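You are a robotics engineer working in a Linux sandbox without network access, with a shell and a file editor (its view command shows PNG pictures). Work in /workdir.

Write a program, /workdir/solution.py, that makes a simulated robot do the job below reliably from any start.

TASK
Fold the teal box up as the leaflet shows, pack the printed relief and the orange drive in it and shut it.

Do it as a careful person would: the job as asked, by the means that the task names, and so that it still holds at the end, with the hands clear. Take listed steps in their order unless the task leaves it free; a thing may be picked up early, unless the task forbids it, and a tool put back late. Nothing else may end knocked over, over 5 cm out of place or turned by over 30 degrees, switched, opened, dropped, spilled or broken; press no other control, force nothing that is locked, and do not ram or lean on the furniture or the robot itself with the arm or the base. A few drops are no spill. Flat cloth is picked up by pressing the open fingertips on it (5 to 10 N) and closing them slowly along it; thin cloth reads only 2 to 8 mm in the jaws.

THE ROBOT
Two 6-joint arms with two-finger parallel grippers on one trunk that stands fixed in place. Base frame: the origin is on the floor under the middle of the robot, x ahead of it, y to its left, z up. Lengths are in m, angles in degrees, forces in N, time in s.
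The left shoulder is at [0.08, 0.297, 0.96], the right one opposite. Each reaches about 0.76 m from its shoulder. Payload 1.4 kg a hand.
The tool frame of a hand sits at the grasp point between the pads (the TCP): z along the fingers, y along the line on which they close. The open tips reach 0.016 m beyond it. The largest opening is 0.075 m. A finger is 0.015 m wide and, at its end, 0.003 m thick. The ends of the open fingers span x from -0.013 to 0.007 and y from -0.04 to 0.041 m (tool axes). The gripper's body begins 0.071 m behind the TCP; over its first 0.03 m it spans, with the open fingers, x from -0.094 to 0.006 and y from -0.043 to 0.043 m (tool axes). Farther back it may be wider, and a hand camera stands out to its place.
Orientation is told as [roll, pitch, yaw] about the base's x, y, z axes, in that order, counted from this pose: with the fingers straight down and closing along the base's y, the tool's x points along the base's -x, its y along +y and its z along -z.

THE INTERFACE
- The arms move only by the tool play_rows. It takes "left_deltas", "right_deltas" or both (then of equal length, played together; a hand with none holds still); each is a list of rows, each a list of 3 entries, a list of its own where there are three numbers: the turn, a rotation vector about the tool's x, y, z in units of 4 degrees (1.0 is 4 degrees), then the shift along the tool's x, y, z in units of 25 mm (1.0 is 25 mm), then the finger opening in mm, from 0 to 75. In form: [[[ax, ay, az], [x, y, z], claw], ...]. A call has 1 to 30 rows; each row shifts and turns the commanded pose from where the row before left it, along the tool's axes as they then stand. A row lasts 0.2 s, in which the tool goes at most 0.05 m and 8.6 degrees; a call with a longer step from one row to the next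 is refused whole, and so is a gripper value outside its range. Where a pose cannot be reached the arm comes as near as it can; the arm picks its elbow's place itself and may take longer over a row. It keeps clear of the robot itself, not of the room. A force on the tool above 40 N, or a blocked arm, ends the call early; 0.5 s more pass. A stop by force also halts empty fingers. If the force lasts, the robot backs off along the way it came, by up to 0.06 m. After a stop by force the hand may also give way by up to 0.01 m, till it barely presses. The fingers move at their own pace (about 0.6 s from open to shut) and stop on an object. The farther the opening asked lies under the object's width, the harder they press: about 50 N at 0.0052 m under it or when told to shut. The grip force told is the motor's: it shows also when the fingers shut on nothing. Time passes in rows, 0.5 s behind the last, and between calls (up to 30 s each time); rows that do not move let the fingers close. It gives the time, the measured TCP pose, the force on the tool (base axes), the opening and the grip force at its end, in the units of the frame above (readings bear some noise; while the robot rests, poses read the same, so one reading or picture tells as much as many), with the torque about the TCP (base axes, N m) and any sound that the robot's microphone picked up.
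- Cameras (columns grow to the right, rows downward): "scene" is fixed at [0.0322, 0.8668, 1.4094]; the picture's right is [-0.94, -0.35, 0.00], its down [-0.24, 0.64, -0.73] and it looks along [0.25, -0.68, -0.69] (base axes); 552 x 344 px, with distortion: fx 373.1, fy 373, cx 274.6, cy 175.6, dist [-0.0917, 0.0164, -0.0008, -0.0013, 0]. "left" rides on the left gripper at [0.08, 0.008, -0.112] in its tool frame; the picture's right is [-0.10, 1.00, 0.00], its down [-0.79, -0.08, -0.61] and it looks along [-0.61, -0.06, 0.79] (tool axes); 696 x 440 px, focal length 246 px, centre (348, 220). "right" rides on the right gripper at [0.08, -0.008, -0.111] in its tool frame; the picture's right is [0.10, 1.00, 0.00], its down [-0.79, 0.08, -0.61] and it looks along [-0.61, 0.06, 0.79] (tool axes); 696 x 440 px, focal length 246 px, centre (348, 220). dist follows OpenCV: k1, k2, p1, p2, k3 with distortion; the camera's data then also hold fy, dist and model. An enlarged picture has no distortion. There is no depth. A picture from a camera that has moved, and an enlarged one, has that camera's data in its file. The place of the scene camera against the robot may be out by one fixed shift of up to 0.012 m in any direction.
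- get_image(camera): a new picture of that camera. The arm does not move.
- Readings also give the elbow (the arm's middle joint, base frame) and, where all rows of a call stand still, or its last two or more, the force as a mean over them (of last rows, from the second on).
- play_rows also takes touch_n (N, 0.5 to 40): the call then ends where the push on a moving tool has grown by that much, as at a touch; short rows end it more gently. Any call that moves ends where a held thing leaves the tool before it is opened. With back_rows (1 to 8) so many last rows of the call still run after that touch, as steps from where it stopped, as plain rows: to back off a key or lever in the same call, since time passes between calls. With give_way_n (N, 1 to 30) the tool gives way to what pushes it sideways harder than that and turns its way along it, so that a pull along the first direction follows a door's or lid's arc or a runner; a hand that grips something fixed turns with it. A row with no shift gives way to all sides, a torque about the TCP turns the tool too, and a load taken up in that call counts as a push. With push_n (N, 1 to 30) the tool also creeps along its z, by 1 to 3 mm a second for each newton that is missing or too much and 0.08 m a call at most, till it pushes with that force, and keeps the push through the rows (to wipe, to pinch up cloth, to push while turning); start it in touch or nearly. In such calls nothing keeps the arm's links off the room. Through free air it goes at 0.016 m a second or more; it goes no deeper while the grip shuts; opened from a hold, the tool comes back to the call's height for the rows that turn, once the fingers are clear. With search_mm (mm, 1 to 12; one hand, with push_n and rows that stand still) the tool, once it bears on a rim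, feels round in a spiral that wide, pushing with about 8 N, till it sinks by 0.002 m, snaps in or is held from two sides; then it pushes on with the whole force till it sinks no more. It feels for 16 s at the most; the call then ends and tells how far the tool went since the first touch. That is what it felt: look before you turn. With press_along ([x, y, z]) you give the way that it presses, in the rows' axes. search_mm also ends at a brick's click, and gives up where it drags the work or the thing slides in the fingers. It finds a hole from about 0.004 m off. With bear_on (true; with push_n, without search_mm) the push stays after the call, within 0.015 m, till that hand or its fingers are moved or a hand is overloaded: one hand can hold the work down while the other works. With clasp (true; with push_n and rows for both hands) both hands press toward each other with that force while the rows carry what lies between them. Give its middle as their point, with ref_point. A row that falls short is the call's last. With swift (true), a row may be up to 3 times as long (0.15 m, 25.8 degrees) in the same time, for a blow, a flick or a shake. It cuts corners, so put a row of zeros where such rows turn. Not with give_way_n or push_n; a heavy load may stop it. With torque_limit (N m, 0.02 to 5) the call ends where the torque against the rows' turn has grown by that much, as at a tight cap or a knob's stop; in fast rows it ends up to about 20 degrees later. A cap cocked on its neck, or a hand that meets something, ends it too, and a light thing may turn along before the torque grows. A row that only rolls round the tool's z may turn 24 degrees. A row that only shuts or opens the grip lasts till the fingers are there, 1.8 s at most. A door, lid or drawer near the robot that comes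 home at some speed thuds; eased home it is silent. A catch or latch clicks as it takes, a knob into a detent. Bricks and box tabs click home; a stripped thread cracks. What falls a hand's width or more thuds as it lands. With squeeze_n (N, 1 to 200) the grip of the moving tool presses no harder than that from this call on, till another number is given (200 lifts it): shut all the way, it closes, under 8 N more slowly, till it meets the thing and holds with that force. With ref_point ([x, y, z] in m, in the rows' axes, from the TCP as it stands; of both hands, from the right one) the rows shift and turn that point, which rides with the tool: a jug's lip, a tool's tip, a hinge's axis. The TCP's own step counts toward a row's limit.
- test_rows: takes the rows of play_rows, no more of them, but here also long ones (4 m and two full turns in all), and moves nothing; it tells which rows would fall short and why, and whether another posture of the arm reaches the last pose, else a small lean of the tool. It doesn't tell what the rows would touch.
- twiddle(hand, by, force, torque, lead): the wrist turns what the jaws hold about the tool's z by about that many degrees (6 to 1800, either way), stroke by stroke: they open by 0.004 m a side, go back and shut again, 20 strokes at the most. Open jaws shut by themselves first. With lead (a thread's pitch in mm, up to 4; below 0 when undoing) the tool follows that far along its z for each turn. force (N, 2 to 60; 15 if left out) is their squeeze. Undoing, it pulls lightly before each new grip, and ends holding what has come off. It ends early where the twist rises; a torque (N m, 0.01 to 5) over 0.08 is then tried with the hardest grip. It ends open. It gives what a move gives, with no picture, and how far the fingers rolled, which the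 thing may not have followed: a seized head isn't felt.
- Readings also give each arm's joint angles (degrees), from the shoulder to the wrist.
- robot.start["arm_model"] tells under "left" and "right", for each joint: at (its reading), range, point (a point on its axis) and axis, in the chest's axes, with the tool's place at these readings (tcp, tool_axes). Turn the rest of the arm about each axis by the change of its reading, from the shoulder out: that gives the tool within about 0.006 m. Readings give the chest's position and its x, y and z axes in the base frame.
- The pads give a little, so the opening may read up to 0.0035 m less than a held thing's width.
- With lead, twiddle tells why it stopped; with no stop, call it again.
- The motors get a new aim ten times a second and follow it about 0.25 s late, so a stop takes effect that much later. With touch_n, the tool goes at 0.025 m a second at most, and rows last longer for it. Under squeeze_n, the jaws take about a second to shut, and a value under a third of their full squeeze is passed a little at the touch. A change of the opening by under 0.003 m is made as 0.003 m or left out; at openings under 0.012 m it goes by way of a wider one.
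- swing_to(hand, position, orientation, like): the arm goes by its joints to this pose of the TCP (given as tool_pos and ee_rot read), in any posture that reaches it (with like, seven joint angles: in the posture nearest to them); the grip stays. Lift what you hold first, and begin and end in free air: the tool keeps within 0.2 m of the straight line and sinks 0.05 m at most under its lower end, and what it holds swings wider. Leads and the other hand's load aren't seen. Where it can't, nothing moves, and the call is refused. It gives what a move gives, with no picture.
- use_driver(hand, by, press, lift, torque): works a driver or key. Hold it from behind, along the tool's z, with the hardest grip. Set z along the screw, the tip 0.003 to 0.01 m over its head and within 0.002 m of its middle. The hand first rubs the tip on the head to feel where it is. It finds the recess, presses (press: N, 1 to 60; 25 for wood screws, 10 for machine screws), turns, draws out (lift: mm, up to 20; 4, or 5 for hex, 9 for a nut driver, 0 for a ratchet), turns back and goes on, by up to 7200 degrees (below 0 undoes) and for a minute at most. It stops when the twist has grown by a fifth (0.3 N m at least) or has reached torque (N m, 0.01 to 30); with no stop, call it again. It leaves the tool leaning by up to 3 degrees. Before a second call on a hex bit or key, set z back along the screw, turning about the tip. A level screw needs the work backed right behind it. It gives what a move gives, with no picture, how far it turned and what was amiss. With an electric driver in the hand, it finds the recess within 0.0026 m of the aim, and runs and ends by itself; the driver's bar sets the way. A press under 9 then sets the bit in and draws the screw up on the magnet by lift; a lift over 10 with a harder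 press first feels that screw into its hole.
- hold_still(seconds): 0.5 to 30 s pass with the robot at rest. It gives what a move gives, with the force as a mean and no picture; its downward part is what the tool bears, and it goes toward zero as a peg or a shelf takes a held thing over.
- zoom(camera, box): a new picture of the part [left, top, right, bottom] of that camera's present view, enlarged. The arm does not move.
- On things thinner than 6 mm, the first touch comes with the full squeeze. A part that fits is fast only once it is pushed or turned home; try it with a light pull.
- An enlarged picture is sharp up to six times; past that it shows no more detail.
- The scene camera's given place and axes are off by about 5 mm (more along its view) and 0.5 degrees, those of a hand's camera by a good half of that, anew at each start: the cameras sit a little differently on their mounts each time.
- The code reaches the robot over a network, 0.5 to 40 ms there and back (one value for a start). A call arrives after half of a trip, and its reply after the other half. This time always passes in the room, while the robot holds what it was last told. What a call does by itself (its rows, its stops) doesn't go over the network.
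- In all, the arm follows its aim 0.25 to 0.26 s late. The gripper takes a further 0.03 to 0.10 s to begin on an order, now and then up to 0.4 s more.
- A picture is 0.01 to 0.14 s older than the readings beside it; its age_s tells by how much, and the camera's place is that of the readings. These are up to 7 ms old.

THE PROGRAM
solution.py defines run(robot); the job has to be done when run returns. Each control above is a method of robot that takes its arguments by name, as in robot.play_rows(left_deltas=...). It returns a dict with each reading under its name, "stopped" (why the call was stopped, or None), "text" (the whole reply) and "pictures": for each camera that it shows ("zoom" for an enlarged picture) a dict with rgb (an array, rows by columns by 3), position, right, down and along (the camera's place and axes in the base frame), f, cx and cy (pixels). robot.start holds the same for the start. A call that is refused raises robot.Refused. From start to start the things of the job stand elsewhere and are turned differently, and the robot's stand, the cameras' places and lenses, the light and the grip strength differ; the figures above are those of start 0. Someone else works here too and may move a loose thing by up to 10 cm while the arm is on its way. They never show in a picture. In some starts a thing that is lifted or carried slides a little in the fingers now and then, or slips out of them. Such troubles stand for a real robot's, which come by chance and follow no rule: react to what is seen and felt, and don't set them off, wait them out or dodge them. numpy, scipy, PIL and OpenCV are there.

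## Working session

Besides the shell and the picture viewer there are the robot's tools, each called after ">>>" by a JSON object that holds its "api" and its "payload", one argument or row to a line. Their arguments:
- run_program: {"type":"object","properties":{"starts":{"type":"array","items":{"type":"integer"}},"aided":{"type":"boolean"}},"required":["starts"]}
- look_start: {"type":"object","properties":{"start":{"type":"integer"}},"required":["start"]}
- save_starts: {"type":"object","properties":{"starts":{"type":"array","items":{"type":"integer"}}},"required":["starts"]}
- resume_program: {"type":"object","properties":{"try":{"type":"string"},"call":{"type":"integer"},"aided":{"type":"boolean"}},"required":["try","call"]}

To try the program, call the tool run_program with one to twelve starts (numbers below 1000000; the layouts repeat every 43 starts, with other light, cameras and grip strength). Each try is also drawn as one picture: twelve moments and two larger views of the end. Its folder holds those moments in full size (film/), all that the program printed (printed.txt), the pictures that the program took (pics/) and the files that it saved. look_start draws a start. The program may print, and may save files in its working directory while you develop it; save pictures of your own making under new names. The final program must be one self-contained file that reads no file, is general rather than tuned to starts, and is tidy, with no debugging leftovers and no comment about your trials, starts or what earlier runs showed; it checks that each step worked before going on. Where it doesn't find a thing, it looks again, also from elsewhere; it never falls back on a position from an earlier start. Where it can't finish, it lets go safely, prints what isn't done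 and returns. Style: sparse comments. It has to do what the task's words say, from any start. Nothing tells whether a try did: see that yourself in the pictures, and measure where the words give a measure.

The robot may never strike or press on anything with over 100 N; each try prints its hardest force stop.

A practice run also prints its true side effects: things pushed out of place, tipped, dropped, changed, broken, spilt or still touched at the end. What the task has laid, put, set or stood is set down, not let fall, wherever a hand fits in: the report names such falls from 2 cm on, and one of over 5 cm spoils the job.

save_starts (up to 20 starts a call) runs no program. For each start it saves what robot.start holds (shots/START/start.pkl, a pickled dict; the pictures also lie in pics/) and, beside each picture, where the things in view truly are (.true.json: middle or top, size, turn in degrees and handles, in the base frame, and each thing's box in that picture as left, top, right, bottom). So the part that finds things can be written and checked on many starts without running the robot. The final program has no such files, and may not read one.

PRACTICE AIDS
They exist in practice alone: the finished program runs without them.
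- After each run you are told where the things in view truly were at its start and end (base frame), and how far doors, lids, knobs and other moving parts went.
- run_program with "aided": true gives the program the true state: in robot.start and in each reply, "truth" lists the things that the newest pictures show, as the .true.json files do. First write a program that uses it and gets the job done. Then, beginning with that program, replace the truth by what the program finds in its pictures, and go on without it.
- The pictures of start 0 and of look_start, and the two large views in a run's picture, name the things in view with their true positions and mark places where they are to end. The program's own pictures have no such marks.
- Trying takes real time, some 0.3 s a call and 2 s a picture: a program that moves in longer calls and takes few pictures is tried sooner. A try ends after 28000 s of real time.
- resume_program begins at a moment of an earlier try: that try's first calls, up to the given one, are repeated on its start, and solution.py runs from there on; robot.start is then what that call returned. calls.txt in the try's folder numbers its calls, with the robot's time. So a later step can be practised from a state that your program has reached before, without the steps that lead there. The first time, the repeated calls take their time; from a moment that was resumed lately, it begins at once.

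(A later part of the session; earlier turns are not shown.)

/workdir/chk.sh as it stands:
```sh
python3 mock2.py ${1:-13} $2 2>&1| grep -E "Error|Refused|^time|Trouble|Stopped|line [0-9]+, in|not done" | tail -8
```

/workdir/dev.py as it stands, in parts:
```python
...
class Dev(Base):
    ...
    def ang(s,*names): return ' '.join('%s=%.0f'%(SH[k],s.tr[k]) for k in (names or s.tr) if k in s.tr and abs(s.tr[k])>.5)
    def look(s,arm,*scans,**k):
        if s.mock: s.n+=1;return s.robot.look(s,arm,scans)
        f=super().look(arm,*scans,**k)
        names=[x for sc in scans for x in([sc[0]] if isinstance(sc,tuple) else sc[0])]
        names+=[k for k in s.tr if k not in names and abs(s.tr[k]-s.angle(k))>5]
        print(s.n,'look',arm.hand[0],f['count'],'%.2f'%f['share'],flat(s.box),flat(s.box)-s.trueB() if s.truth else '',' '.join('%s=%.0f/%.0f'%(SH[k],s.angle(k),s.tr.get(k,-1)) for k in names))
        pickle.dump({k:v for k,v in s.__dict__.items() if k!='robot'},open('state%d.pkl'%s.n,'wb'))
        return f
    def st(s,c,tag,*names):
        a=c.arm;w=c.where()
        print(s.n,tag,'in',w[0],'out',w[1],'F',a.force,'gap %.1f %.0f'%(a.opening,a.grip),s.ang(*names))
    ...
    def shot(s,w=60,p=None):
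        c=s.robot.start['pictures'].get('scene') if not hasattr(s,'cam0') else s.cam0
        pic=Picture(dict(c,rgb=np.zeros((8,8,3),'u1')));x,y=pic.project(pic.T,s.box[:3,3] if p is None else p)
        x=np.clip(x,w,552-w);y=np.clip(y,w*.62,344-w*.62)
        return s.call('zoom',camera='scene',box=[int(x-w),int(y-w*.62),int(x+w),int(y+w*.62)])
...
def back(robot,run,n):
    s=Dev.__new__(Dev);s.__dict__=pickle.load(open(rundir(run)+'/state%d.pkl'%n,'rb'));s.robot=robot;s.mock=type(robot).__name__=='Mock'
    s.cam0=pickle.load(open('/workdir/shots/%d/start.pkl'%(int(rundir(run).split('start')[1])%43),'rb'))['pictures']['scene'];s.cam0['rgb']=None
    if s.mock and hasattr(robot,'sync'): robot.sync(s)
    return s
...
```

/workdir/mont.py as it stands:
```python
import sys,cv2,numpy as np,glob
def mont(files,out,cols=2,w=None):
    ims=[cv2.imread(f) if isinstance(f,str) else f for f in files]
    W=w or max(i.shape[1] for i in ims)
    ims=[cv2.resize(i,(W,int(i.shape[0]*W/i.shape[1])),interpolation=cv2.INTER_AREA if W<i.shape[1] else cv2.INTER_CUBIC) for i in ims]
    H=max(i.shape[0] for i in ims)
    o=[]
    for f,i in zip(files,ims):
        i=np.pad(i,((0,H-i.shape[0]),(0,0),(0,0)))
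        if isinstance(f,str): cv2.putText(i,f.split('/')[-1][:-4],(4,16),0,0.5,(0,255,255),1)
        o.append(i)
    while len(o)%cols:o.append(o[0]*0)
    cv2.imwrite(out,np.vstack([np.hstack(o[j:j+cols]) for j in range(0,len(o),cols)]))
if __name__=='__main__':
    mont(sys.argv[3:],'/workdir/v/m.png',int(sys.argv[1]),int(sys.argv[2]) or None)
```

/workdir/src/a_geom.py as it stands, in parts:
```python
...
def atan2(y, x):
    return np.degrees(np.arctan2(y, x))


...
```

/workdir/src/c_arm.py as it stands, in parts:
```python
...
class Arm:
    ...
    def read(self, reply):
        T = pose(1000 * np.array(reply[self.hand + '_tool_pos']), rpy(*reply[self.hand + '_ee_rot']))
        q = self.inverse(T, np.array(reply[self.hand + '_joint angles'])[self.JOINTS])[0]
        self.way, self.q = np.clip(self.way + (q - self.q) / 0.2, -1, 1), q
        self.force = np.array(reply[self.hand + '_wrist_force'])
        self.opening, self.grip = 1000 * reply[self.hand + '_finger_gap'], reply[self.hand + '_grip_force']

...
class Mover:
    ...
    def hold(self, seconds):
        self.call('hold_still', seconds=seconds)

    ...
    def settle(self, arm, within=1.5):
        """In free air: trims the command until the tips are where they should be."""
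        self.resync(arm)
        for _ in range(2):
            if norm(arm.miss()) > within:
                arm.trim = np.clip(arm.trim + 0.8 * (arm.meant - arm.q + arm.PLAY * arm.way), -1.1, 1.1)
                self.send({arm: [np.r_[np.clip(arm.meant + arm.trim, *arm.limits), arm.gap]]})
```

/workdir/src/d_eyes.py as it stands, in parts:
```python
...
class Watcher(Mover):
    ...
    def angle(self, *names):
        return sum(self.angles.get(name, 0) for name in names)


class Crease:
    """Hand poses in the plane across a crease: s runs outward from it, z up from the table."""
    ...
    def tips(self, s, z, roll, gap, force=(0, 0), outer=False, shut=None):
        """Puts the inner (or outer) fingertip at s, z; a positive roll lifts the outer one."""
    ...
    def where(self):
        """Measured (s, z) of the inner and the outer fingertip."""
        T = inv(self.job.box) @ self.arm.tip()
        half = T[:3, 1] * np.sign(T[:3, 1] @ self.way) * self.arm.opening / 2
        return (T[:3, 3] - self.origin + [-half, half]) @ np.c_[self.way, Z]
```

>>> {"api": "resume_program", "payload": {
  "try": "runs/060_start13",
  "call": 225,
  "aided": true
}}

```text
start 13: the program ran to its end; ended at 421 s after 15 calls; force stops 0; side effects: scan box is still touched; picture: runs/063_start13/film.png
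truly, at the start (base frame, m): teal box middle [0.419, 0.055, 0.741], turned -10.0 degrees; printed relief middle [0.403, -0.168, 0.752], turned 171.0 degrees; teal box inside top [0.419, 0.056, 0.743], turned -10.0 degrees; orange drive middle [0.538, -0.239, 0.749], turned 114.0 degrees; teal box left side middle [0.317, 0.073, 0.741], turned to 0.0 degrees (shut 90.0, open 0.0); teal box left back ear middle [0.337, 0.179, 0.741], turned to 0.0 degrees (shut 90.0, open 0.0); teal box left front ear middle [0.298, -0.035, 0.741], turned to -0.0 degrees (shut 90.0, open 0.0); teal box back wall middle [0.438, 0.161, 0.741], turned to -0.0 degrees (shut 90.0, open 0.0); teal box front wall middle [0.399, -0.052, 0.741], turned to -0.0 degrees (shut 90.0, open 0.0); teal box wall top middle [0.395, -0.076, 0.741], turned to 0.0 degrees (shut 90.0, open 0.0); teal box inner wall middle [0.39, -0.1, 0.741], turned to 0.0 degrees (shut 90.0, open 0.0); teal box right side middle [0.52, 0.036, 0.741], turned to 0.0 degrees (shut 90.0, open 0.0); teal box left lid wing middle [0.365, 0.282, 0.741], turned to 0.0 degrees (shut 90.0, open 0.0); teal box right back ear middle [0.539, 0.142, 0.741], turned to 0.0 degrees (shut 90.0, open 0.0); teal box lid middle [0.457, 0.262, 0.741], turned to 0.0 degrees (shut 90.0, open 0.0); teal box right front ear middle [0.5, -0.072, 0.741], turned to -0.0 degrees (shut 90.0, open 0.0)
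truly, at the end (base frame, m): teal box middle [0.385, 0.142, 0.741], turned -2.0 degrees; printed relief middle [0.403, -0.168, 0.752], turned 171.0 degrees; teal box inside top [0.386, 0.144, 0.743], turned -2.0 degrees; orange drive middle [0.538, -0.239, 0.749], turned 114.0 degrees; teal box back wall middle [0.39, 0.251, 0.741], turned to 0.3 degrees (shut 90.0, open 0.0); teal box left back ear middle [0.327, 0.232, 0.767], turned to 80.7 degrees (shut 90.0, open 0.0); teal box inner wall middle [0.381, 0.04, 0.797], turned to 64.3 degrees (shut 90.0, open 0.0); teal box right back ear middle [0.45, 0.228, 0.766], turned to 78.2 degrees (shut 90.0, open 0.0); teal box wall top middle [0.381, 0.027, 0.778], turned to 17.4 degrees (shut 90.0, open 0.0); teal box front wall middle [0.381, 0.042, 0.758], turned to 49.8 degrees (shut 90.0, open 0.0); teal box left side middle [0.3, 0.146, 0.763], turned to 79.9 degrees (shut 90.0, open 0.0); teal box right front ear middle [0.44, 0.052, 0.767], turned to 80.3 degrees (shut 90.0, open 0.0); teal box left front ear middle [0.323, 0.056, 0.767], turned to 78.7 degrees (shut 90.0, open 0.0); teal box right side middle [0.47, 0.139, 0.763], turned to 81.9 degrees (shut 90.0, open 0.0); teal box lid middle [0.394, 0.353, 0.742], turned to -0.3 degrees (shut 90.0, open 0.0); teal box left lid wing middle [0.301, 0.36, 0.742], turned to 0.1 degrees (shut 90.0, open 0.0)
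truly, parts that move: teal box left side turns from 90 (shut) to 0 (open) degrees: 0 at the start, 0 to 92.5 on the way, 79.9 at the end; teal box left back ear turns from 90 (shut) to 0 (open) degrees: 0 at the start, 0 to 80.8 on the way, 80.7 at the end; teal box left front ear turns from 90 (shut) to 0 (open) degrees: -0 at the start, -0 to 131.1 on the way, 78.7 at the end; teal box back wall turns from 90 (shut) to 0 (open) degrees: -0 at the start, -0 to 5.5 on the way, 0.3 at the end; teal box front wall turns from 90 (shut) to 0 (open) degrees: -0 at the start, -0 to 87.2 on the way, 49.8 at the end; teal box wall top turns from 90 (shut) to 0 (open) degrees: 0 at the start, -0.5 to 101.5 on the way, 17.4 at the end; teal box inner wall turns from 90 (shut) to 0 (open) degrees: 0 at the start, 0 to 109.1 on the way, 64.3 at the end; teal box right side turns from 90 (shut) to 0 (open) degrees: 0 at the start, 0 to 92.2 on the way, 81.9 at the end
227 a in [-6.1 70.1] out [36.6 40.1] F [-1.6 -1.4  0.6] gap 52.1 0 fro=61 top=67 inn=2 fe-=80 fe+=80 s-=75 s+=75
228 b in [-20.9  63.5] out [21.6 33.8] F [-0.5 -2.1  1.8] gap 51.9 0 fro=68 top=74 inn=3 fe-=86 fe+=86 s-=75 s+=75
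229 c in [-31.7  56.4] out [10.9 26.2] F [-0.8  0.   4.4] gap 52.2 1 fro=76 top=78 inn=6 fe-=100 fe+=99 s-=78 s+=78
230 d in [-21.2  45.2] out [22.2  8.5] F [0.3 0.7 8.8] gap 56.8 3 fro=58 top=102 inn=10 fe-=93 fe+=88 s-=89 s+=90
231 e in [-26.7  43.7] out [16.1 14.7] F [-3.3 -8.8 13.1] gap 51.7 1 fro=62 top=98 inn=13 fe-=121 fe+=117 s-=89 s+=90
232 210 in [-31.6  40.7] out [ 7.3 20.7] F [-3.5 -7.4  7.2] gap 43.7 13 fro=70 top=92 inn=19 fe-=126 fe+=123 s-=90 s+=90
233 230 in [-35.1  43.3] out [ 5.7 29.5] F [-3.6 -7.9  6.6] gap 43.1 31 fro=72 top=89 inn=22 fe-=129 fe+=126 s-=92 s+=92
234 250 in [-39.2  53.5] out [ 2.9 44.3] F [-1.8 -7.6  8.2] gap 43.1 32 fro=73 top=86 inn=25 fe-=129 fe+=126 s-=92 s+=92
235 270 in [-35.8  39.3] out [ 1.2 35.9] F [-1.5 -3.8 10.7] gap 37.2 29 fro=85 top=7 inn=103 fe-=131 fe+=89 s-=92 s+=84
237 clamp in [-35.2  39.6] out [ 0.3 36.3] F [ 0.8 -2.6  8.2] gap 35.7 30 fro=87 top=1 inn=108 fe-=131 fe+=89 s-=92 s+=84
238 down in [-37.3  41.5] out [-2.1 38.1] F [ 0.3 -2.6 24.8] gap 35.3 33 fro=87 inn=109 fe-=130 fe+=89 s-=92 s+=84
s-=80 be-=81 fe-=79 fro=50 top=17 inn=64 s+=82 be+=78 fe+=80
```

```bash
cd /workdir
cat > solution.py <<'E'
import sys; sys.path.insert(0,'/workdir')
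from dev import *
F3=('front','top','inner');F5=F3+('front ear-','front ear+','side-','side+')
def grid(f,t,i): return [dict(front=a,top=g,inner=h) for a in f for g in t for h in i]
d=ray
def chain(al,g1,g2,r,off=0): return [0,1.5]+42.9*d(al)+6.8*d(al+g1)+r*d(al+g1+g2)+off*d(al+g1+g2-90)
def over(b,c):
    a=c.arm;Q=lambda p,ph,g,F=(0,0),shut=None:c.tips(*p,ph,g,F,outer=True,shut=shut)
    b.go(a,Q((60,60),-55,75),Q((40,22),-55,75));b.settle(a)
    b.go(a,Q((20,21),-55,75),Q((11,21),-55,75,(-3,1)),pace=6);b.st(c,'a',*F5)
    b.go(a,Q((3,21),-55,75,(-6,0)),Q((3,21),-55,75,(-6,0)),pace=4);b.st(c,'b',*F5)
    T=np.array([2.5,21])
    for part in ((165,175),(185,200),(215,230),(240,250),(260,270)):
        way=[]
        for psi in part:
            k=lambda *v:np.interp(psi,[165,200,240,270],v)
            g1=k(20,35,60,80);A=chain(87,g1,psi-87-g1,k(28,28,27,24),1.5);v=T-A
            way.append(Q(T,min(atan2(v[1],v[0]),0),norm(v),(-k(5,4,4,4),-k(0,3,3,2))))
        b.go(a,*way,pace=5,squeeze_n=40);b.st(c,psi,*F5)
    b.go(a,*[Q((1.5,20),0,9.8,(-3,-2),4)]*4);b.st(c,'clamp',*F5)
    b.go(a,*[Q((1.5,20),0,9.8,(-3,-20),4)]*2);b.st(c,'down',*F5);b.shot()
    b.go(a,Q((2,20),0,9.8),*[Q((12,20),0,30)]*3,Q((12,80),0,30),Q((60,100),-20,30));print(b.ang())
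def run(robot):
    b=back(robot,63,240);L,R=b.arms
    c=Crease(b,R,[0,-86.6],[0,-1],-1)
    b.look(R,grid(range(30,70,5),range(0,70,10),range(0,90,8)))
    over(b,c)
E
tail -1 runs/063_start13/calls.txt; sh chk.sh 13
```

```text
240 420.8 s play_rows
time 17 pics 1 cpu 0 {}
```

>>> {"api": "resume_program", "payload": {
  "try": "runs/063_start13",
  "call": 240,
  "aided": true
}}

```text
start 13: the program ran to its end; ended at 443 s after 15 calls; force stops 0; side effects: scan box is still touched; picture: runs/064_start13/film.png
truly, at the start (base frame, m): teal box middle [0.419, 0.055, 0.741], turned -10.0 degrees; printed relief middle [0.403, -0.168, 0.752], turned 171.0 degrees; teal box inside top [0.419, 0.056, 0.743], turned -10.0 degrees; orange drive middle [0.538, -0.239, 0.749], turned 114.0 degrees; teal box left side middle [0.317, 0.073, 0.741], turned to 0.0 degrees (shut 90.0, open 0.0); teal box left back ear middle [0.337, 0.179, 0.741], turned to 0.0 degrees (shut 90.0, open 0.0); teal box left front ear middle [0.298, -0.035, 0.741], turned to -0.0 degrees (shut 90.0, open 0.0); teal box back wall middle [0.438, 0.161, 0.741], turned to -0.0 degrees (shut 90.0, open 0.0); teal box front wall middle [0.399, -0.052, 0.741], turned to -0.0 degrees (shut 90.0, open 0.0); teal box wall top middle [0.395, -0.076, 0.741], turned to 0.0 degrees (shut 90.0, open 0.0); teal box inner wall middle [0.39, -0.1, 0.741], turned to 0.0 degrees (shut 90.0, open 0.0); teal box right side middle [0.52, 0.036, 0.741], turned to 0.0 degrees (shut 90.0, open 0.0); teal box left lid wing middle [0.365, 0.282, 0.741], turned to 0.0 degrees (shut 90.0, open 0.0); teal box right back ear middle [0.539, 0.142, 0.741], turned to 0.0 degrees (shut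 90.0, open 0.0); teal box lid middle [0.457, 0.262, 0.741], turned to 0.0 degrees (shut 90.0, open 0.0); teal box right front ear middle [0.5, -0.072, 0.741], turned to -0.0 degrees (shut 90.0, open 0.0)
truly, at the end (base frame, m): teal box middle [0.386, 0.143, 0.741], turned -2.0 degrees; printed relief middle [0.403, -0.168, 0.752], turned 171.0 degrees; teal box inside top [0.386, 0.144, 0.743], turned -2.0 degrees; orange drive middle [0.538, -0.239, 0.749], turned 114.0 degrees; teal box back wall middle [0.39, 0.251, 0.742], turned to 0.5 degrees (shut 90.0, open 0.0); teal box left back ear middle [0.327, 0.232, 0.767], turned to 80.7 degrees (shut 90.0, open 0.0); teal box right back ear middle [0.45, 0.228, 0.766], turned to 78.1 degrees (shut 90.0, open 0.0); teal box inner wall middle [0.382, 0.046, 0.793], turned to 67.7 degrees (shut 90.0, open 0.0); teal box wall top middle [0.381, 0.029, 0.779], turned to 27.5 degrees (shut 90.0, open 0.0); teal box front wall middle [0.382, 0.043, 0.758], turned to 51.3 degrees (shut 90.0, open 0.0); teal box left side middle [0.3, 0.146, 0.763], turned to 79.8 degrees (shut 90.0, open 0.0); teal box right front ear middle [0.44, 0.053, 0.767], turned to 80.8 degrees (shut 90.0, open 0.0); teal box left front ear middle [0.323, 0.057, 0.767], turned to 79.2 degrees (shut 90.0, open 0.0); teal box right side middle [0.47, 0.139, 0.763], turned to 82.0 degrees (shut 90.0, open 0.0); teal box lid middle [0.394, 0.354, 0.742], turned to -0.5 degrees (shut 90.0, open 0.0); teal box left lid wing middle [0.3, 0.36, 0.742], turned to 0.1 degrees (shut 90.0, open 0.0)
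truly, parts that move: teal box left side turns from 90 (shut) to 0 (open) degrees: 0 at the start, 0 to 92.5 on the way, 79.8 at the end; teal box left back ear turns from 90 (shut) to 0 (open) degrees: 0 at the start, 0 to 80.8 on the way, 80.7 at the end; teal box left front ear turns from 90 (shut) to 0 (open) degrees: -0 at the start, -0 to 131.1 on the way, 79.2 at the end; teal box back wall turns from 90 (shut) to 0 (open) degrees: -0 at the start, -0 to 5.5 on the way, 0.5 at the end; teal box front wall turns from 90 (shut) to 0 (open) degrees: -0 at the start, -0 to 91.4 on the way, 51.3 at the end; teal box wall top turns from 90 (shut) to 0 (open) degrees: 0 at the start, -0.5 to 101.5 on the way, 27.5 at the end; teal box inner wall turns from 90 (shut) to 0 (open) degrees: 0 at the start, 0 to 115.8 on the way, 67.7 at the end; teal box right side turns from 90 (shut) to 0 (open) degrees: 0 at the start, 0 to 92.2 on the way, 82 at the end
241 look r 258 0.85 [380.  141.9  -2.4] [-5.  -0.1 -0.4] fro=50/50 top=39/17 inn=71/64 fe+=74/80
245 a in [-35.3  90.4] out [ 6.3 28.4] F [-2.4 -4.7 -0.2] gap 74.7 1 fro=78 top=17 inn=64 fe-=86 fe+=87 s-=77 s+=79
246 b in [-42.5  89.6] out [-0.7 27.4] F [-1.4 -5.   0.3] gap 74.9 2 fro=91 top=17 inn=64 fe-=94 fe+=96 s-=77 s+=79
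247 175 in [-30.6  58.2] out [-0.9 24.9] F [ 1.3 -4.3 -0.4] gap 44.6 2 fro=91 top=17 inn=64 fe-=94 fe+=94 s-=77 s+=79
248 200 in [-31.   48.7] out [-1.  27.3] F [-2.2 -4.8  1.9] gap 36.9 1 fro=91 top=19 inn=71 fe-=94 fe+=94 s-=77 s+=79
249 230 in [-27.1  43. ] out [-1.4 33.9] F [-2.1 -5.1  5.8] gap 27.2 11 fro=91 top=10 inn=96 fe-=91 fe+=91 s-=79 s+=79
250 250 in [-24.3  40.3] out [-1.5 35.9] F [-2.3 -7.5  6.3] gap 23.2 51 fro=90 top=8 inn=105 fe-=90 fe+=90 s-=80 s+=80
251 270 in [-21.6  39.2] out [-0.7 35.9] F [-2.1 -6.   5.8] gap 21.1 30 fro=90 top=11 inn=108 fe-=90 fe+=90 s-=81 s+=81
252 clamp in [-19.8  37.6] out [-1.9 36.9] F [-3.  -6.3  8.2] gap 17.9 32 fro=91 top=15 inn=112 fe-=91 fe+=91 s-=82 s+=82
253 down in [-19.   39.1] out [-4.  38.7] F [ 0.4 -4.5 25.2] gap 15.0 30 fro=90 top=22 inn=116 fe-=91 fe+=91 s-=84 s+=84
s-=80 be-=81 fe-=79 fro=51 top=28 inn=68 s+=82 be+=78 fe+=81
```

```bash
cd /workdir && ls runs/064_start13/pics runs/061_start13/pics| grep png; python3 mont.py 2 640 runs/064_start13/pics/*zoom*.png runs/064_start13/pics/*right.png $(ls runs/061_start13/pics/*zoom*.png | tail -2)
```

```text
284_zoom.png
287_zoom.png
291_zoom.png
294_zoom.png
287_right.png
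300_zoom.png
```

View /workdir/v/m.png

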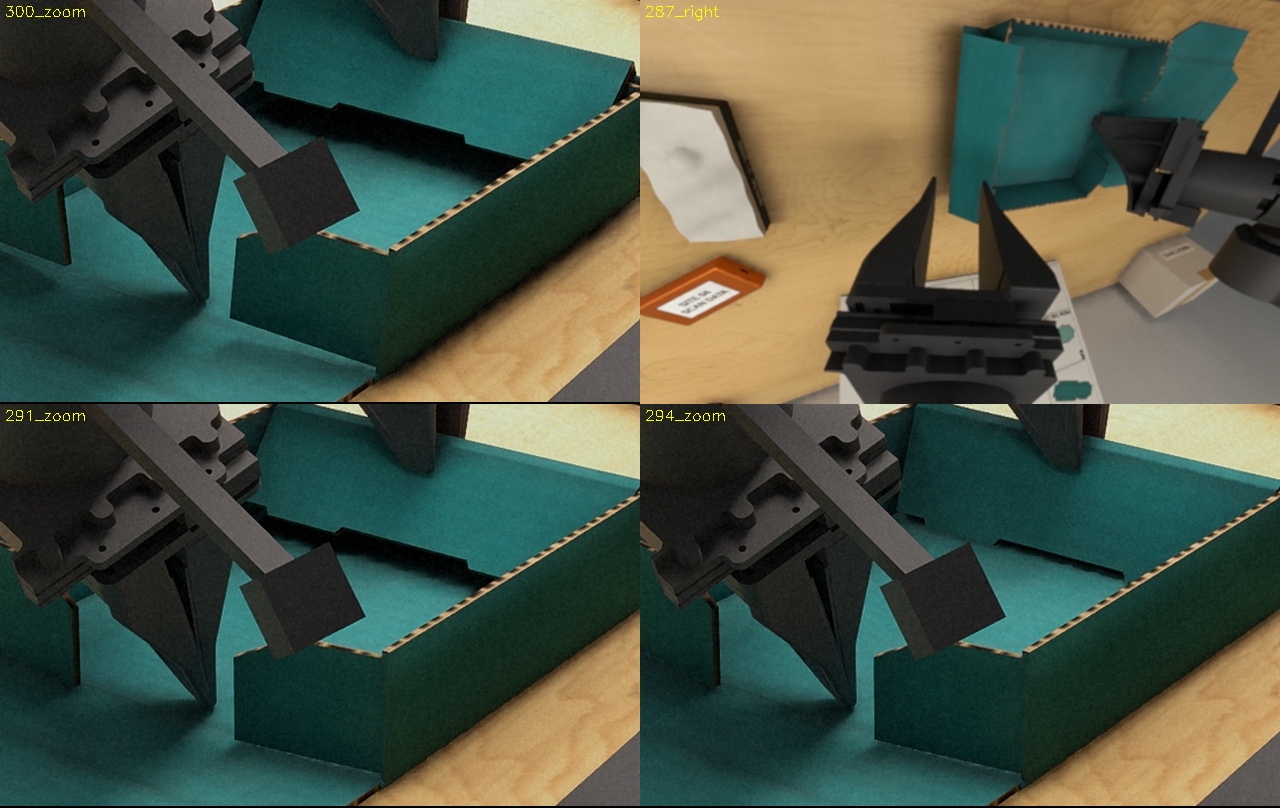

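```bash
cd /workdir
cat > solution.py <<'E'
import sys; sys.path.insert(0,'/workdir')
from dev import *
F3=('front','top','inner');F5=F3+('front ear-','front ear+','side-','side+')
def grid(f,t,i): return [dict(front=a,top=g,inner=h) for a in f for g in t for h in i]
d=ray
def chain(al,g1,g2,r,off=0): return [0,1.5]+42.9*d(al)+6.8*d(al+g1)+r*d(al+g1+g2)+off*d(al+g1+g2-90)
def poke(b,c,L=90,top=30,S=7,roll=-12,g=25):
    a=c.arm;z=2.5*sin(-roll);Q=lambda s,z,F=(0,0):c.tips(s,z,roll,g,F,outer=True)
    b.go(a,Q(L+9,9));b.settle(a)
    b.go(a,Q(L+7,z),Q(L+6,z,(-1,-4)),Q(L,z,(-4,-4)),Q(L,z,(-S-3,-4)),Q(L,z,(-S-3,-4)),pace=3);b.st(c,'edge',*F3)
    b.go(a,*[Q((L-t/10)*cos(t),z+L*sin(t),(-S*cos(t)-2*sin(t),2*cos(t)-S*sin(t))) for t in (2,5,10,15,20,25,top)],pace=9);b.st(c,'arc',*F3)
    b.go(a,Q(60,52,(-4,0)),Q(40,55,(-2,0)),Q(20,52,(-2,0)),pace=8);b.st(c,'in',*F3)
    b.go(a,Q(0,42,(-3,0)),pace=8);b.st(c,'in',*F5)
    b.hold(3)
    b.go(a,Q(40,45),c.tips(70,50,-20,40,outer=True),c.tips(100,75,-30,40,outer=True),c.tips(110,100,-30,40,outer=True))
def over(b,c):
    a=c.arm;I=c.tips
    b.go(a,I(62,70,-35,52));b.settle(a)
    b.go(a,I(20,72,-35,52),I(-15,72,-35,52,(-2,0)),pace=10);b.st(c,'a',*F5)
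    b.go(a,I(-32,62,-35,52,(-3,-2)),pace=6);b.st(c,'b',*F5)
    b.go(a,I(-42,46,-35,52,(-3,-5)),pace=6);b.st(c,'c',*F5)
    s0=c.where()[0][0]
    B=b.box.copy(),a.fix.copy(),a.goal.copy();b.look(a,grid(range(76,104,4),range(40,100,12),(10,)));b.box,a.fix,a.goal=B
    s0=c.where()[0][0]+0.75*(b.tr['front']-90)
    for want in (9,0,9,0,9,1):
        F=2 if want>4 else -5;off=0
        for i in range(5):
            s,z=c.where()[0];e=s0+want-s
            if i and e*(1 if want>4 else -1)<1.5: break
            if i: off+=e
            b.go(a,I(s0+want+off,z-2,-35,54,(F,-6)),pace=5)
        b.st(c,'w%d %d'%(want,i),*F5)
    s,z=c.where()[0];r=-s-6
    T=np.array([2,12])
    for part in ((195,205),(215,230),(240,250),(260,270)):
        way=[]
        for psi in part:
            A=chain(89,85,psi-174,r,1.5);v=T-A
            way.append(I(*T,min(atan2(v[1],v[0]),0),norm(v),(-2,-np.interp(psi,[195,240],[8,6])),outer=True))
        b.go(a,*way,pace=5,squeeze_n=35);b.st(c,psi,*F5)
    b.go(a,*[I(2,12,0,9.8,(-1.5,-4),outer=True,shut=4)]*4);b.st(c,'clamp',*F5)
    b.go(a,*[I(2,12,0,9.8,(-1.5,-20),outer=True,shut=4)]*2);b.st(c,'down',*F5);b.shot()
    b.go(a,I(-8,12,0,9.8),*[I(-18,12,0,30)]*3,I(-18,80,0,30),I(30,100,-20,30));print(b.ang())
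def run(robot):
    b=back(robot,59,200);L,R=b.arms
    c=Crease(b,R,[0,-86.6],[0,-1],-1)
    if b.mock: b.tr['front']=95
    for _ in range(3):
        poke(b,c);b.look(R,grid(range(0,70,4),range(0,70,7),(0,)))
        if b.angle('front')>15 or b.mock: break
    else: return
    over(b,c)
E
sh chk.sh 13
```

```text
time 39 pics 2 cpu 0 {}
```

>>> {"api": "resume_program", "payload": {
  "try": "runs/059_start13",
  "call": 200,
  "aided": true
}}

```text
start 13: the program crashed; ended at 395 s after 26 calls; force stops 1, the hardest at 40 N; side effects: scan box is still touched; scan box right front ear is still touched; picture: runs/065_start13/film.png
truly, at the start (base frame, m): teal box middle [0.419, 0.055, 0.741], turned -10.0 degrees; printed relief middle [0.403, -0.168, 0.752], turned 171.0 degrees; teal box inside top [0.419, 0.056, 0.743], turned -10.0 degrees; orange drive middle [0.538, -0.239, 0.749], turned 114.0 degrees; teal box left side middle [0.317, 0.073, 0.741], turned to 0.0 degrees (shut 90.0, open 0.0); teal box left back ear middle [0.337, 0.179, 0.741], turned to 0.0 degrees (shut 90.0, open 0.0); teal box left front ear middle [0.298, -0.035, 0.741], turned to -0.0 degrees (shut 90.0, open 0.0); teal box back wall middle [0.438, 0.161, 0.741], turned to -0.0 degrees (shut 90.0, open 0.0); teal box front wall middle [0.399, -0.052, 0.741], turned to -0.0 degrees (shut 90.0, open 0.0); teal box wall top middle [0.395, -0.076, 0.741], turned to 0.0 degrees (shut 90.0, open 0.0); teal box inner wall middle [0.39, -0.1, 0.741], turned to 0.0 degrees (shut 90.0, open 0.0); teal box right side middle [0.52, 0.036, 0.741], turned to 0.0 degrees (shut 90.0, open 0.0); teal box left lid wing middle [0.365, 0.282, 0.741], turned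 to 0.0 degrees (shut 90.0, open 0.0); teal box right back ear middle [0.539, 0.142, 0.741], turned to 0.0 degrees (shut 90.0, open 0.0); teal box lid middle [0.457, 0.262, 0.741], turned to 0.0 degrees (shut 90.0, open 0.0); teal box right front ear middle [0.5, -0.072, 0.741], turned to -0.0 degrees (shut 90.0, open 0.0)
truly, at the end (base frame, m): teal box middle [0.385, 0.142, 0.741], turned -2.0 degrees; printed relief middle [0.403, -0.168, 0.752], turned 171.0 degrees; teal box inside top [0.385, 0.144, 0.743], turned -2.0 degrees; orange drive middle [0.538, -0.239, 0.749], turned 114.0 degrees; teal box back wall middle [0.39, 0.25, 0.742], turned to 0.2 degrees (shut 90.0, open 0.0); teal box inner wall middle [0.381, 0.04, 0.747], turned to 24.2 degrees (shut 90.0, open 0.0); teal box left back ear middle [0.326, 0.232, 0.768], turned to 80.6 degrees (shut 90.0, open 0.0); teal box front wall middle [0.381, 0.034, 0.744], turned to 6.7 degrees (shut 90.0, open 0.0); teal box right front ear middle [0.441, 0.058, 0.768], turned to 93.7 degrees (shut 90.0, open 0.0); teal box right back ear middle [0.451, 0.227, 0.767], turned to 78.2 degrees (shut 90.0, open 0.0); teal box left front ear middle [0.321, 0.056, 0.769], turned to 78.0 degrees (shut 90.0, open 0.0); teal box wall top middle [0.38, 0.016, 0.748], turned to 154.8 degrees (shut 90.0, open 0.0); teal box right side middle [0.471, 0.138, 0.763], turned to 78.0 degrees (shut 90.0, open 0.0); teal box left side middle [0.299, 0.145, 0.763], turned to 76.1 degrees (shut 90.0, open 0.0); teal box lid middle [0.394, 0.353, 0.742], turned to -0.2 degrees (shut 90.0, open 0.0); teal box left lid wing middle [0.301, 0.36, 0.742], turned to 0.1 degrees (shut 90.0, open 0.0)
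truly, parts that move: teal box left side turns from 90 (shut) to 0 (open) degrees: 0 at the start, 0 to 76.6 on the way, 76.1 at the end; teal box left back ear turns from 90 (shut) to 0 (open) degrees: 0 at the start, 0 to 80.7 on the way, 80.6 at the end; teal box left front ear turns from 90 (shut) to 0 (open) degrees: -0 at the start, -0 to 100.9 on the way, 78 at the end; teal box back wall turns from 90 (shut) to 0 (open) degrees: -0 at the start, -0 to 0.3 on the way, 0.2 at the end; teal box front wall turns from 90 (shut) to 0 (open) degrees: -0 at the start, -0.1 to 35.6 on the way, 6.7 at the end; teal box wall top turns from 90 (shut) to 0 (open) degrees: 0 at the start, 0 to 154.8 on the way, 154.8 at the end; teal box inner wall turns from 90 (shut) to 0 (open) degrees: 0 at the start, -1.1 to 25.2 on the way, 24.2 at the end; teal box right side turns from 90 (shut) to 0 (open) degrees: 0 at the start, 0 to 82.7 on the way, 78 at the end
25.8 4 
203 arc in [49.3 49.9] out [74.2 44.4] F [ 0.  -6.6  1.8] gap 25.5 3 fro=17 top=14 inn=12
204 in in [-11.4  59.9] out [13.1 54.4] F [-0.8 -0.5  0.5] gap 25.1 0 fro=8 top=16
205 in in [-43.5  56.9] out [-19.3  50. ] F [0.9 1.2 0.4] gap 25.1 0 fro=8 top=16 fe-=78 fe+=72 s-=75 s+=81
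208 look r 254 0.81 [380.1 138.8  -2.9] [-4.9 -3.2  0.1] fro=5/8 top=25/16 inn=0/-0
211 edge in [60.2  2.7] out [85.1 -2.9] F [-1.4 -8.8  2.2] gap 25.6 4 top=10 inn=-1
212 arc in [29.  56.3] out [53.2 49.2] F [-0.3 -2.6  0.1] gap 25.3 1 fro=25 top=35 inn=9
213 in in [ 5.6 63.5] out [30.4 58.8] F [-0.1 -3.   1.5] gap 25.3 2 fro=33 top=52 inn=13
214 in in [-21.1  53. ] out [ 3.7 47.8] F [-1.6 -6.   1.2] gap 25.3 1 fro=35 top=96 inn=12 fe-=81 fe+=75 s-=75 s+=81
217 look r 289 0.76 [380.6 138.8  -2.8] [-4.4 -3.2 -0.8] fro=20/17 top=51/53 inn=1/2
221 a in [-16.4  76.2] out [26.2 45.7] F [-2.2 -3.4  1.1] gap 52.4 1 fro=24 top=82 inn=6 fe-=78 fe+=72 s-=75 s+=81
222 b in [-30.8  68.2] out [12.2 38.3] F [-3.1 -4.9  5. ] gap 52.4 0 fro=26 top=107 inn=8 fe-=85 fe+=79 s-=75 s+=82
223 c in [-34.9  39.9] out [ 9.1 11.8] F [ 0.1 -3.8  5. ] gap 52.2 0 fro=4 top=154 inn=9 fe-=101 fe+=103 s-=77 s+=83
224 look r 148 0.60 [379.5 142.8  -2.6] [-5.5  0.8 -0.6] fro=80/4 top=88/154 inn=10/9 fe-=78/101 fe+=73/103
225 w9 1 in [-41.7  26.9] out [5.7 4.8] F [ -1.5 -10.7  15.2] gap 52.4 1 top=155 inn=25 fe-=78 fe+=110 s-=77 s+=82
226 STOP stopped in row 4 (right hand): the force on the tool passed its limit at 40 N (the readings are from after the stop); the commanded pose is now the measured one
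Traceback (most recent call last):
  File "solution.py", line 52, in run
    over(b,c)
    ~~~~^^^^^
  File "solution.py", line 31, in over
    b.go(a,I(s0+want+off,z-2,-35,54,(F,-6)),pace=5)
    ~~~~^^^^^^^^^^^^^^^^^^^^^^^^^^^^^^^^^^^^^^^^^^^
  File "/workdir/src/c_arm.py", line 196, in go
    self.send({arm: plan}, **options)
    ~~~~~~~~~^^^^^^^^^^^^^^^^^^^^^^^^
  File "/workdir/src/c_arm.py", line 183, in send
    raise Stopped('a move was cut short: %s' % (reply.get('stopped') or 'out of reach'))
c_arm.Stopped: a move was cut short: stopped in row 4 (right hand): the force on the tool passed its limit at 40 N (the readings are from after the stop); the commanded pose is now the measured one
```

```bash
cd /workdir
python3 - <<'E'
s=open('solution.py').read()
s=s[:s.index("def run(robot)")]+'''def rise(b,c):
    a=c.arm;al,g1,g2=[b.angle(k) for k in F3];I=lambda p,F=(0,0):c.tips(*p,-45,0,F)
    e=chain(al,g1,g2,40.3);r0=e[0]-min(e[1]-3,22);t0=atan2(e[1],e[0])*.5
    b.go(a,I((e[0]+25,40)),I((e[0]+15,4)));b.settle(a)
    b.go(a,I((r0,4)),pace=7);b.st(c,'under',*F3)
    for part in ((10,20,30,40),(50,60,70),(80,92)):
        b.go(a,*[I([0,1.5]+np.interp(t,[10,45,90],[r0,60,40])*d(t),2*d(t+90)) for t in part],pace=8);b.st(c,'rise',*F3)
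    b.hold(3)
    b.go(a,I((30,35)),I((60,40)),I((85,60)),c.tips(85,95,-35,52));b.look(a,grid(range(20,70,4),range(0,70,7),(0,)))
def run(robot):
    b=back(robot,65,208);L,R=b.arms
    c=Crease(b,R,[0,-86.6],[0,-1],-1)
    if b.mock: b.tr['front']=95
    rise(b,c)
    if b.angle('front')>35: over(b,c)
'''
s=s.replace("    s0=c.where()[0][0]+0.75","    if b.tr['front']<70: return\n    s0=c.where()[0][0]+0.75")
open('solution.py','w').write(s)
E
sh chk.sh 13
```

```text
time 38 pics 2 cpu 0 {}
```

>>> {"api": "resume_program", "payload": {
  "try": "runs/065_start13",
  "call": 208,
  "aided": true
}}

```text
start 13: the program ran to its end; ended at 406 s after 29 calls; force stops 0; side effects: scan box is still touched; picture: runs/066_start13/film.png
truly, at the start (base frame, m): teal box middle [0.419, 0.055, 0.741], turned -10.0 degrees; printed relief middle [0.403, -0.168, 0.752], turned 171.0 degrees; teal box inside top [0.419, 0.056, 0.743], turned -10.0 degrees; orange drive middle [0.538, -0.239, 0.749], turned 114.0 degrees; teal box left side middle [0.317, 0.073, 0.741], turned to 0.0 degrees (shut 90.0, open 0.0); teal box left back ear middle [0.337, 0.179, 0.741], turned to 0.0 degrees (shut 90.0, open 0.0); teal box left front ear middle [0.298, -0.035, 0.741], turned to -0.0 degrees (shut 90.0, open 0.0); teal box back wall middle [0.438, 0.161, 0.741], turned to -0.0 degrees (shut 90.0, open 0.0); teal box front wall middle [0.399, -0.052, 0.741], turned to -0.0 degrees (shut 90.0, open 0.0); teal box wall top middle [0.395, -0.076, 0.741], turned to 0.0 degrees (shut 90.0, open 0.0); teal box inner wall middle [0.39, -0.1, 0.741], turned to 0.0 degrees (shut 90.0, open 0.0); teal box right side middle [0.52, 0.036, 0.741], turned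 to 0.0 degrees (shut 90.0, open 0.0); teal box left lid wing middle [0.365, 0.282, 0.741], turned to 0.0 degrees (shut 90.0, open 0.0); teal box right back ear middle [0.539, 0.142, 0.741], turned to 0.0 degrees (shut 90.0, open 0.0); teal box lid middle [0.457, 0.262, 0.741], turned to 0.0 degrees (shut 90.0, open 0.0); teal box right front ear middle [0.5, -0.072, 0.741], turned to -0.0 degrees (shut 90.0, open 0.0)
truly, at the end (base frame, m): teal box middle [0.385, 0.142, 0.741], turned -2.0 degrees; printed relief middle [0.403, -0.168, 0.752], turned 171.0 degrees; teal box inside top [0.385, 0.144, 0.743], turned -2.0 degrees; orange drive middle [0.538, -0.239, 0.749], turned 114.0 degrees; teal box back wall middle [0.39, 0.25, 0.742], turned to 0.3 degrees (shut 90.0, open 0.0); teal box left back ear middle [0.331, 0.231, 0.763], turned to 80.6 degrees (shut 90.0, open 0.0); teal box right back ear middle [0.447, 0.228, 0.763], turned to 78.2 degrees (shut 90.0, open 0.0); teal box wall top middle [0.381, 0.058, 0.785], turned to 74.8 degrees (shut 90.0, open 0.0); teal box front wall middle [0.381, 0.055, 0.763], turned to 89.6 degrees (shut 90.0, open 0.0); teal box inner wall middle [0.382, 0.062, 0.765], turned to 103.9 degrees (shut 90.0, open 0.0); teal box left side middle [0.303, 0.145, 0.763], turned to 88.3 degrees (shut 90.0, open 0.0); teal box left front ear middle [0.327, 0.061, 0.764], turned to 89.5 degrees (shut 90.0, open 0.0); teal box right front ear middle [0.436, 0.056, 0.764], turned to 89.5 degrees (shut 90.0, open 0.0); teal box right side middle [0.467, 0.138, 0.763], turned to 88.3 degrees (shut 90.0, open 0.0); teal box lid middle [0.394, 0.353, 0.742], turned to -0.3 degrees (shut 90.0, open 0.0); teal box left lid wing middle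 [0.301, 0.36, 0.742], turned to 0.1 degrees (shut 90.0, open 0.0)
truly, parts that move: teal box left side turns from 90 (shut) to 0 (open) degrees: 0 at the start, 0 to 90.2 on the way, 88.3 at the end; teal box left back ear turns from 90 (shut) to 0 (open) degrees: 0 at the start, 0 to 80.7 on the way, 80.6 at the end; teal box left front ear turns from 90 (shut) to 0 (open) degrees: -0 at the start, -0 to 106.9 on the way, 89.5 at the end; teal box back wall turns from 90 (shut) to 0 (open) degrees: -0 at the start, -0 to 0.7 on the way, 0.3 at the end; teal box front wall turns from 90 (shut) to 0 (open) degrees: -0 at the start, -0 to 93.6 on the way, 89.6 at the end; teal box wall top turns from 90 (shut) to 0 (open) degrees: 0 at the start, 0 to 97.7 on the way, 74.8 at the end; teal box inner wall turns from 90 (shut) to 0 (open) degrees: 0 at the start, -0.3 to 108.3 on the way, 103.9 at the end; teal box right side turns from 90 (shut) to 0 (open) degrees: 0 at the start, 0 to 90.1 on the way, 88.3 at the end
210 under in [71.2  0.2] out [71.2  0.2] F [-1.5 -5.9  1.8] gap 0.0 44 fro=6 top=17 inn=2
211 rise in [48.6 39.5] out [48.6 39.5] F [-1.  -2.8  0. ] gap 0.0 44 fro=28 top=28 inn=6
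212 rise in [15.7 50.9] out [15.7 50.9] F [ 0.9 -2.4  0.2] gap 0.0 44 fro=65 top=27 inn=5
213 rise in [-2.8 47.9] out [-2.8 47.9] F [-0.7 -2.6  1.9] gap 0.0 43 fro=89 top=22 inn=3
216 look r 182 0.56 [377.9 140.7  -2.4] [-7.1 -1.3  0.6] fro=43/48 top=0/18 inn=0/3
220 a in [-20.6  80.8] out [20.6 49.9] F [-2.2 -2.   1.4] gap 51.5 0 fro=87 top=28 inn=6 fe-=90 fe+=90 s-=75 s+=75
221 b in [-39.1  68.9] out [ 2.2 37.8] F [-2.1 -2.5  2.6] gap 51.7 0 fro=93 top=39 inn=13 fe-=102 fe+=102 s-=76 s+=76
222 c in [-44.7  61.9] out [-2.7 31. ] F [-0.9 -4.6  9.3] gap 52.1 3 fro=94 top=46 inn=16 fe-=107 fe+=107 s-=77 s+=77
223 look r 183 0.80 [380.3 142.3  -2.7] [-4.7  0.3  0.3] fro=93/94 top=54/46 inn=11/16 fe-=80/107 fe+=68/107
224 w9 1 in [-31.1  57.3] out [14.6 26. ] F [0.4 1.7 5.2] gap 55.3 2 fro=83 top=60 inn=16 fe-=94 fe+=93 s-=80 s+=80
225 w0 1 in [-40.6  51.4] out [ 4.6 20.5] F [-0.9 -4.9  5.4] gap 54.7 0 fro=92 top=58 inn=19 fe-=105 fe+=104 s-=82 s+=82
226 w9 1 in [-32.   47.8] out [13.6 16.2] F [-0.2  1.8  6.7] gap 55.5 3 fro=82 top=72 inn=21 fe-=93 fe+=91 s-=84 s+=84
227 w0 1 in [-43.1  43.5] out [ 1.8 12. ] F [-0.4 -4.3  3.5] gap 54.9 0 fro=91 top=71 inn=19 fe-=102 fe+=100 s-=86 s+=86
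228 w9 1 in [-34.4  41.2] out [11.2  9.5] F [-0.6  2.4  5.3] gap 55.5 3 fro=83 top=81 inn=21 fe-=91 fe+=89 s-=87 s+=87
229 w1 1 in [-44.3  34.4] out [0.2 3.6] F [ 0.2 -1.8  3.6] gap 54.1 1 fro=91 top=85 inn=19 fe-=95 fe+=95 s-=88 s+=88
230 205 in [-43.4  23.4] out [0.1 4.6] F [-1.1 -2.1  4.3] gap 47.3 0 fro=89 top=98 inn=20 fe-=92 fe+=91 s-=90 s+=90
231 230 in [-33.4   9.7] out [-0.5  4.8] F [-3.7 -3.4  4.9] gap 33.3 2 fro=89 top=98 inn=45 fe-=90 fe+=90 s-=90 s+=90
232 250 in [-24.5   7.1] out [-0.9  6.8] F [-2.  -4.8  4.9] gap 23.6 9 fro=89 top=97 inn=60 fe-=90 fe+=90 s-=90 s+=90
233 270 in [-20.8   8.1] out [-1.9  7.5] F [ 1.3 -1.6  4.2] gap 19.0 24 fro=89 top=84 inn=79 fe-=90 fe+=90 s-=89 s+=89
234 clamp in [-11.7   8.1] out [-2.8  7.9] F [0.7 0.2 3.3] gap 8.9 28 fro=90 top=72 inn=108 fe-=90 fe+=90 s-=88 s+=88
235 down in [-12.8   9.6] out [-4.1  9.4] F [-0.7 -0.6 18. ] gap 8.7 32 fro=90 top=72 inn=108 fe-=90 fe+=90 s-=88 s+=88
s-=88 be-=81 fe-=90 fro=90 top=75 inn=104 s+=88 be+=78 fe+=90
```

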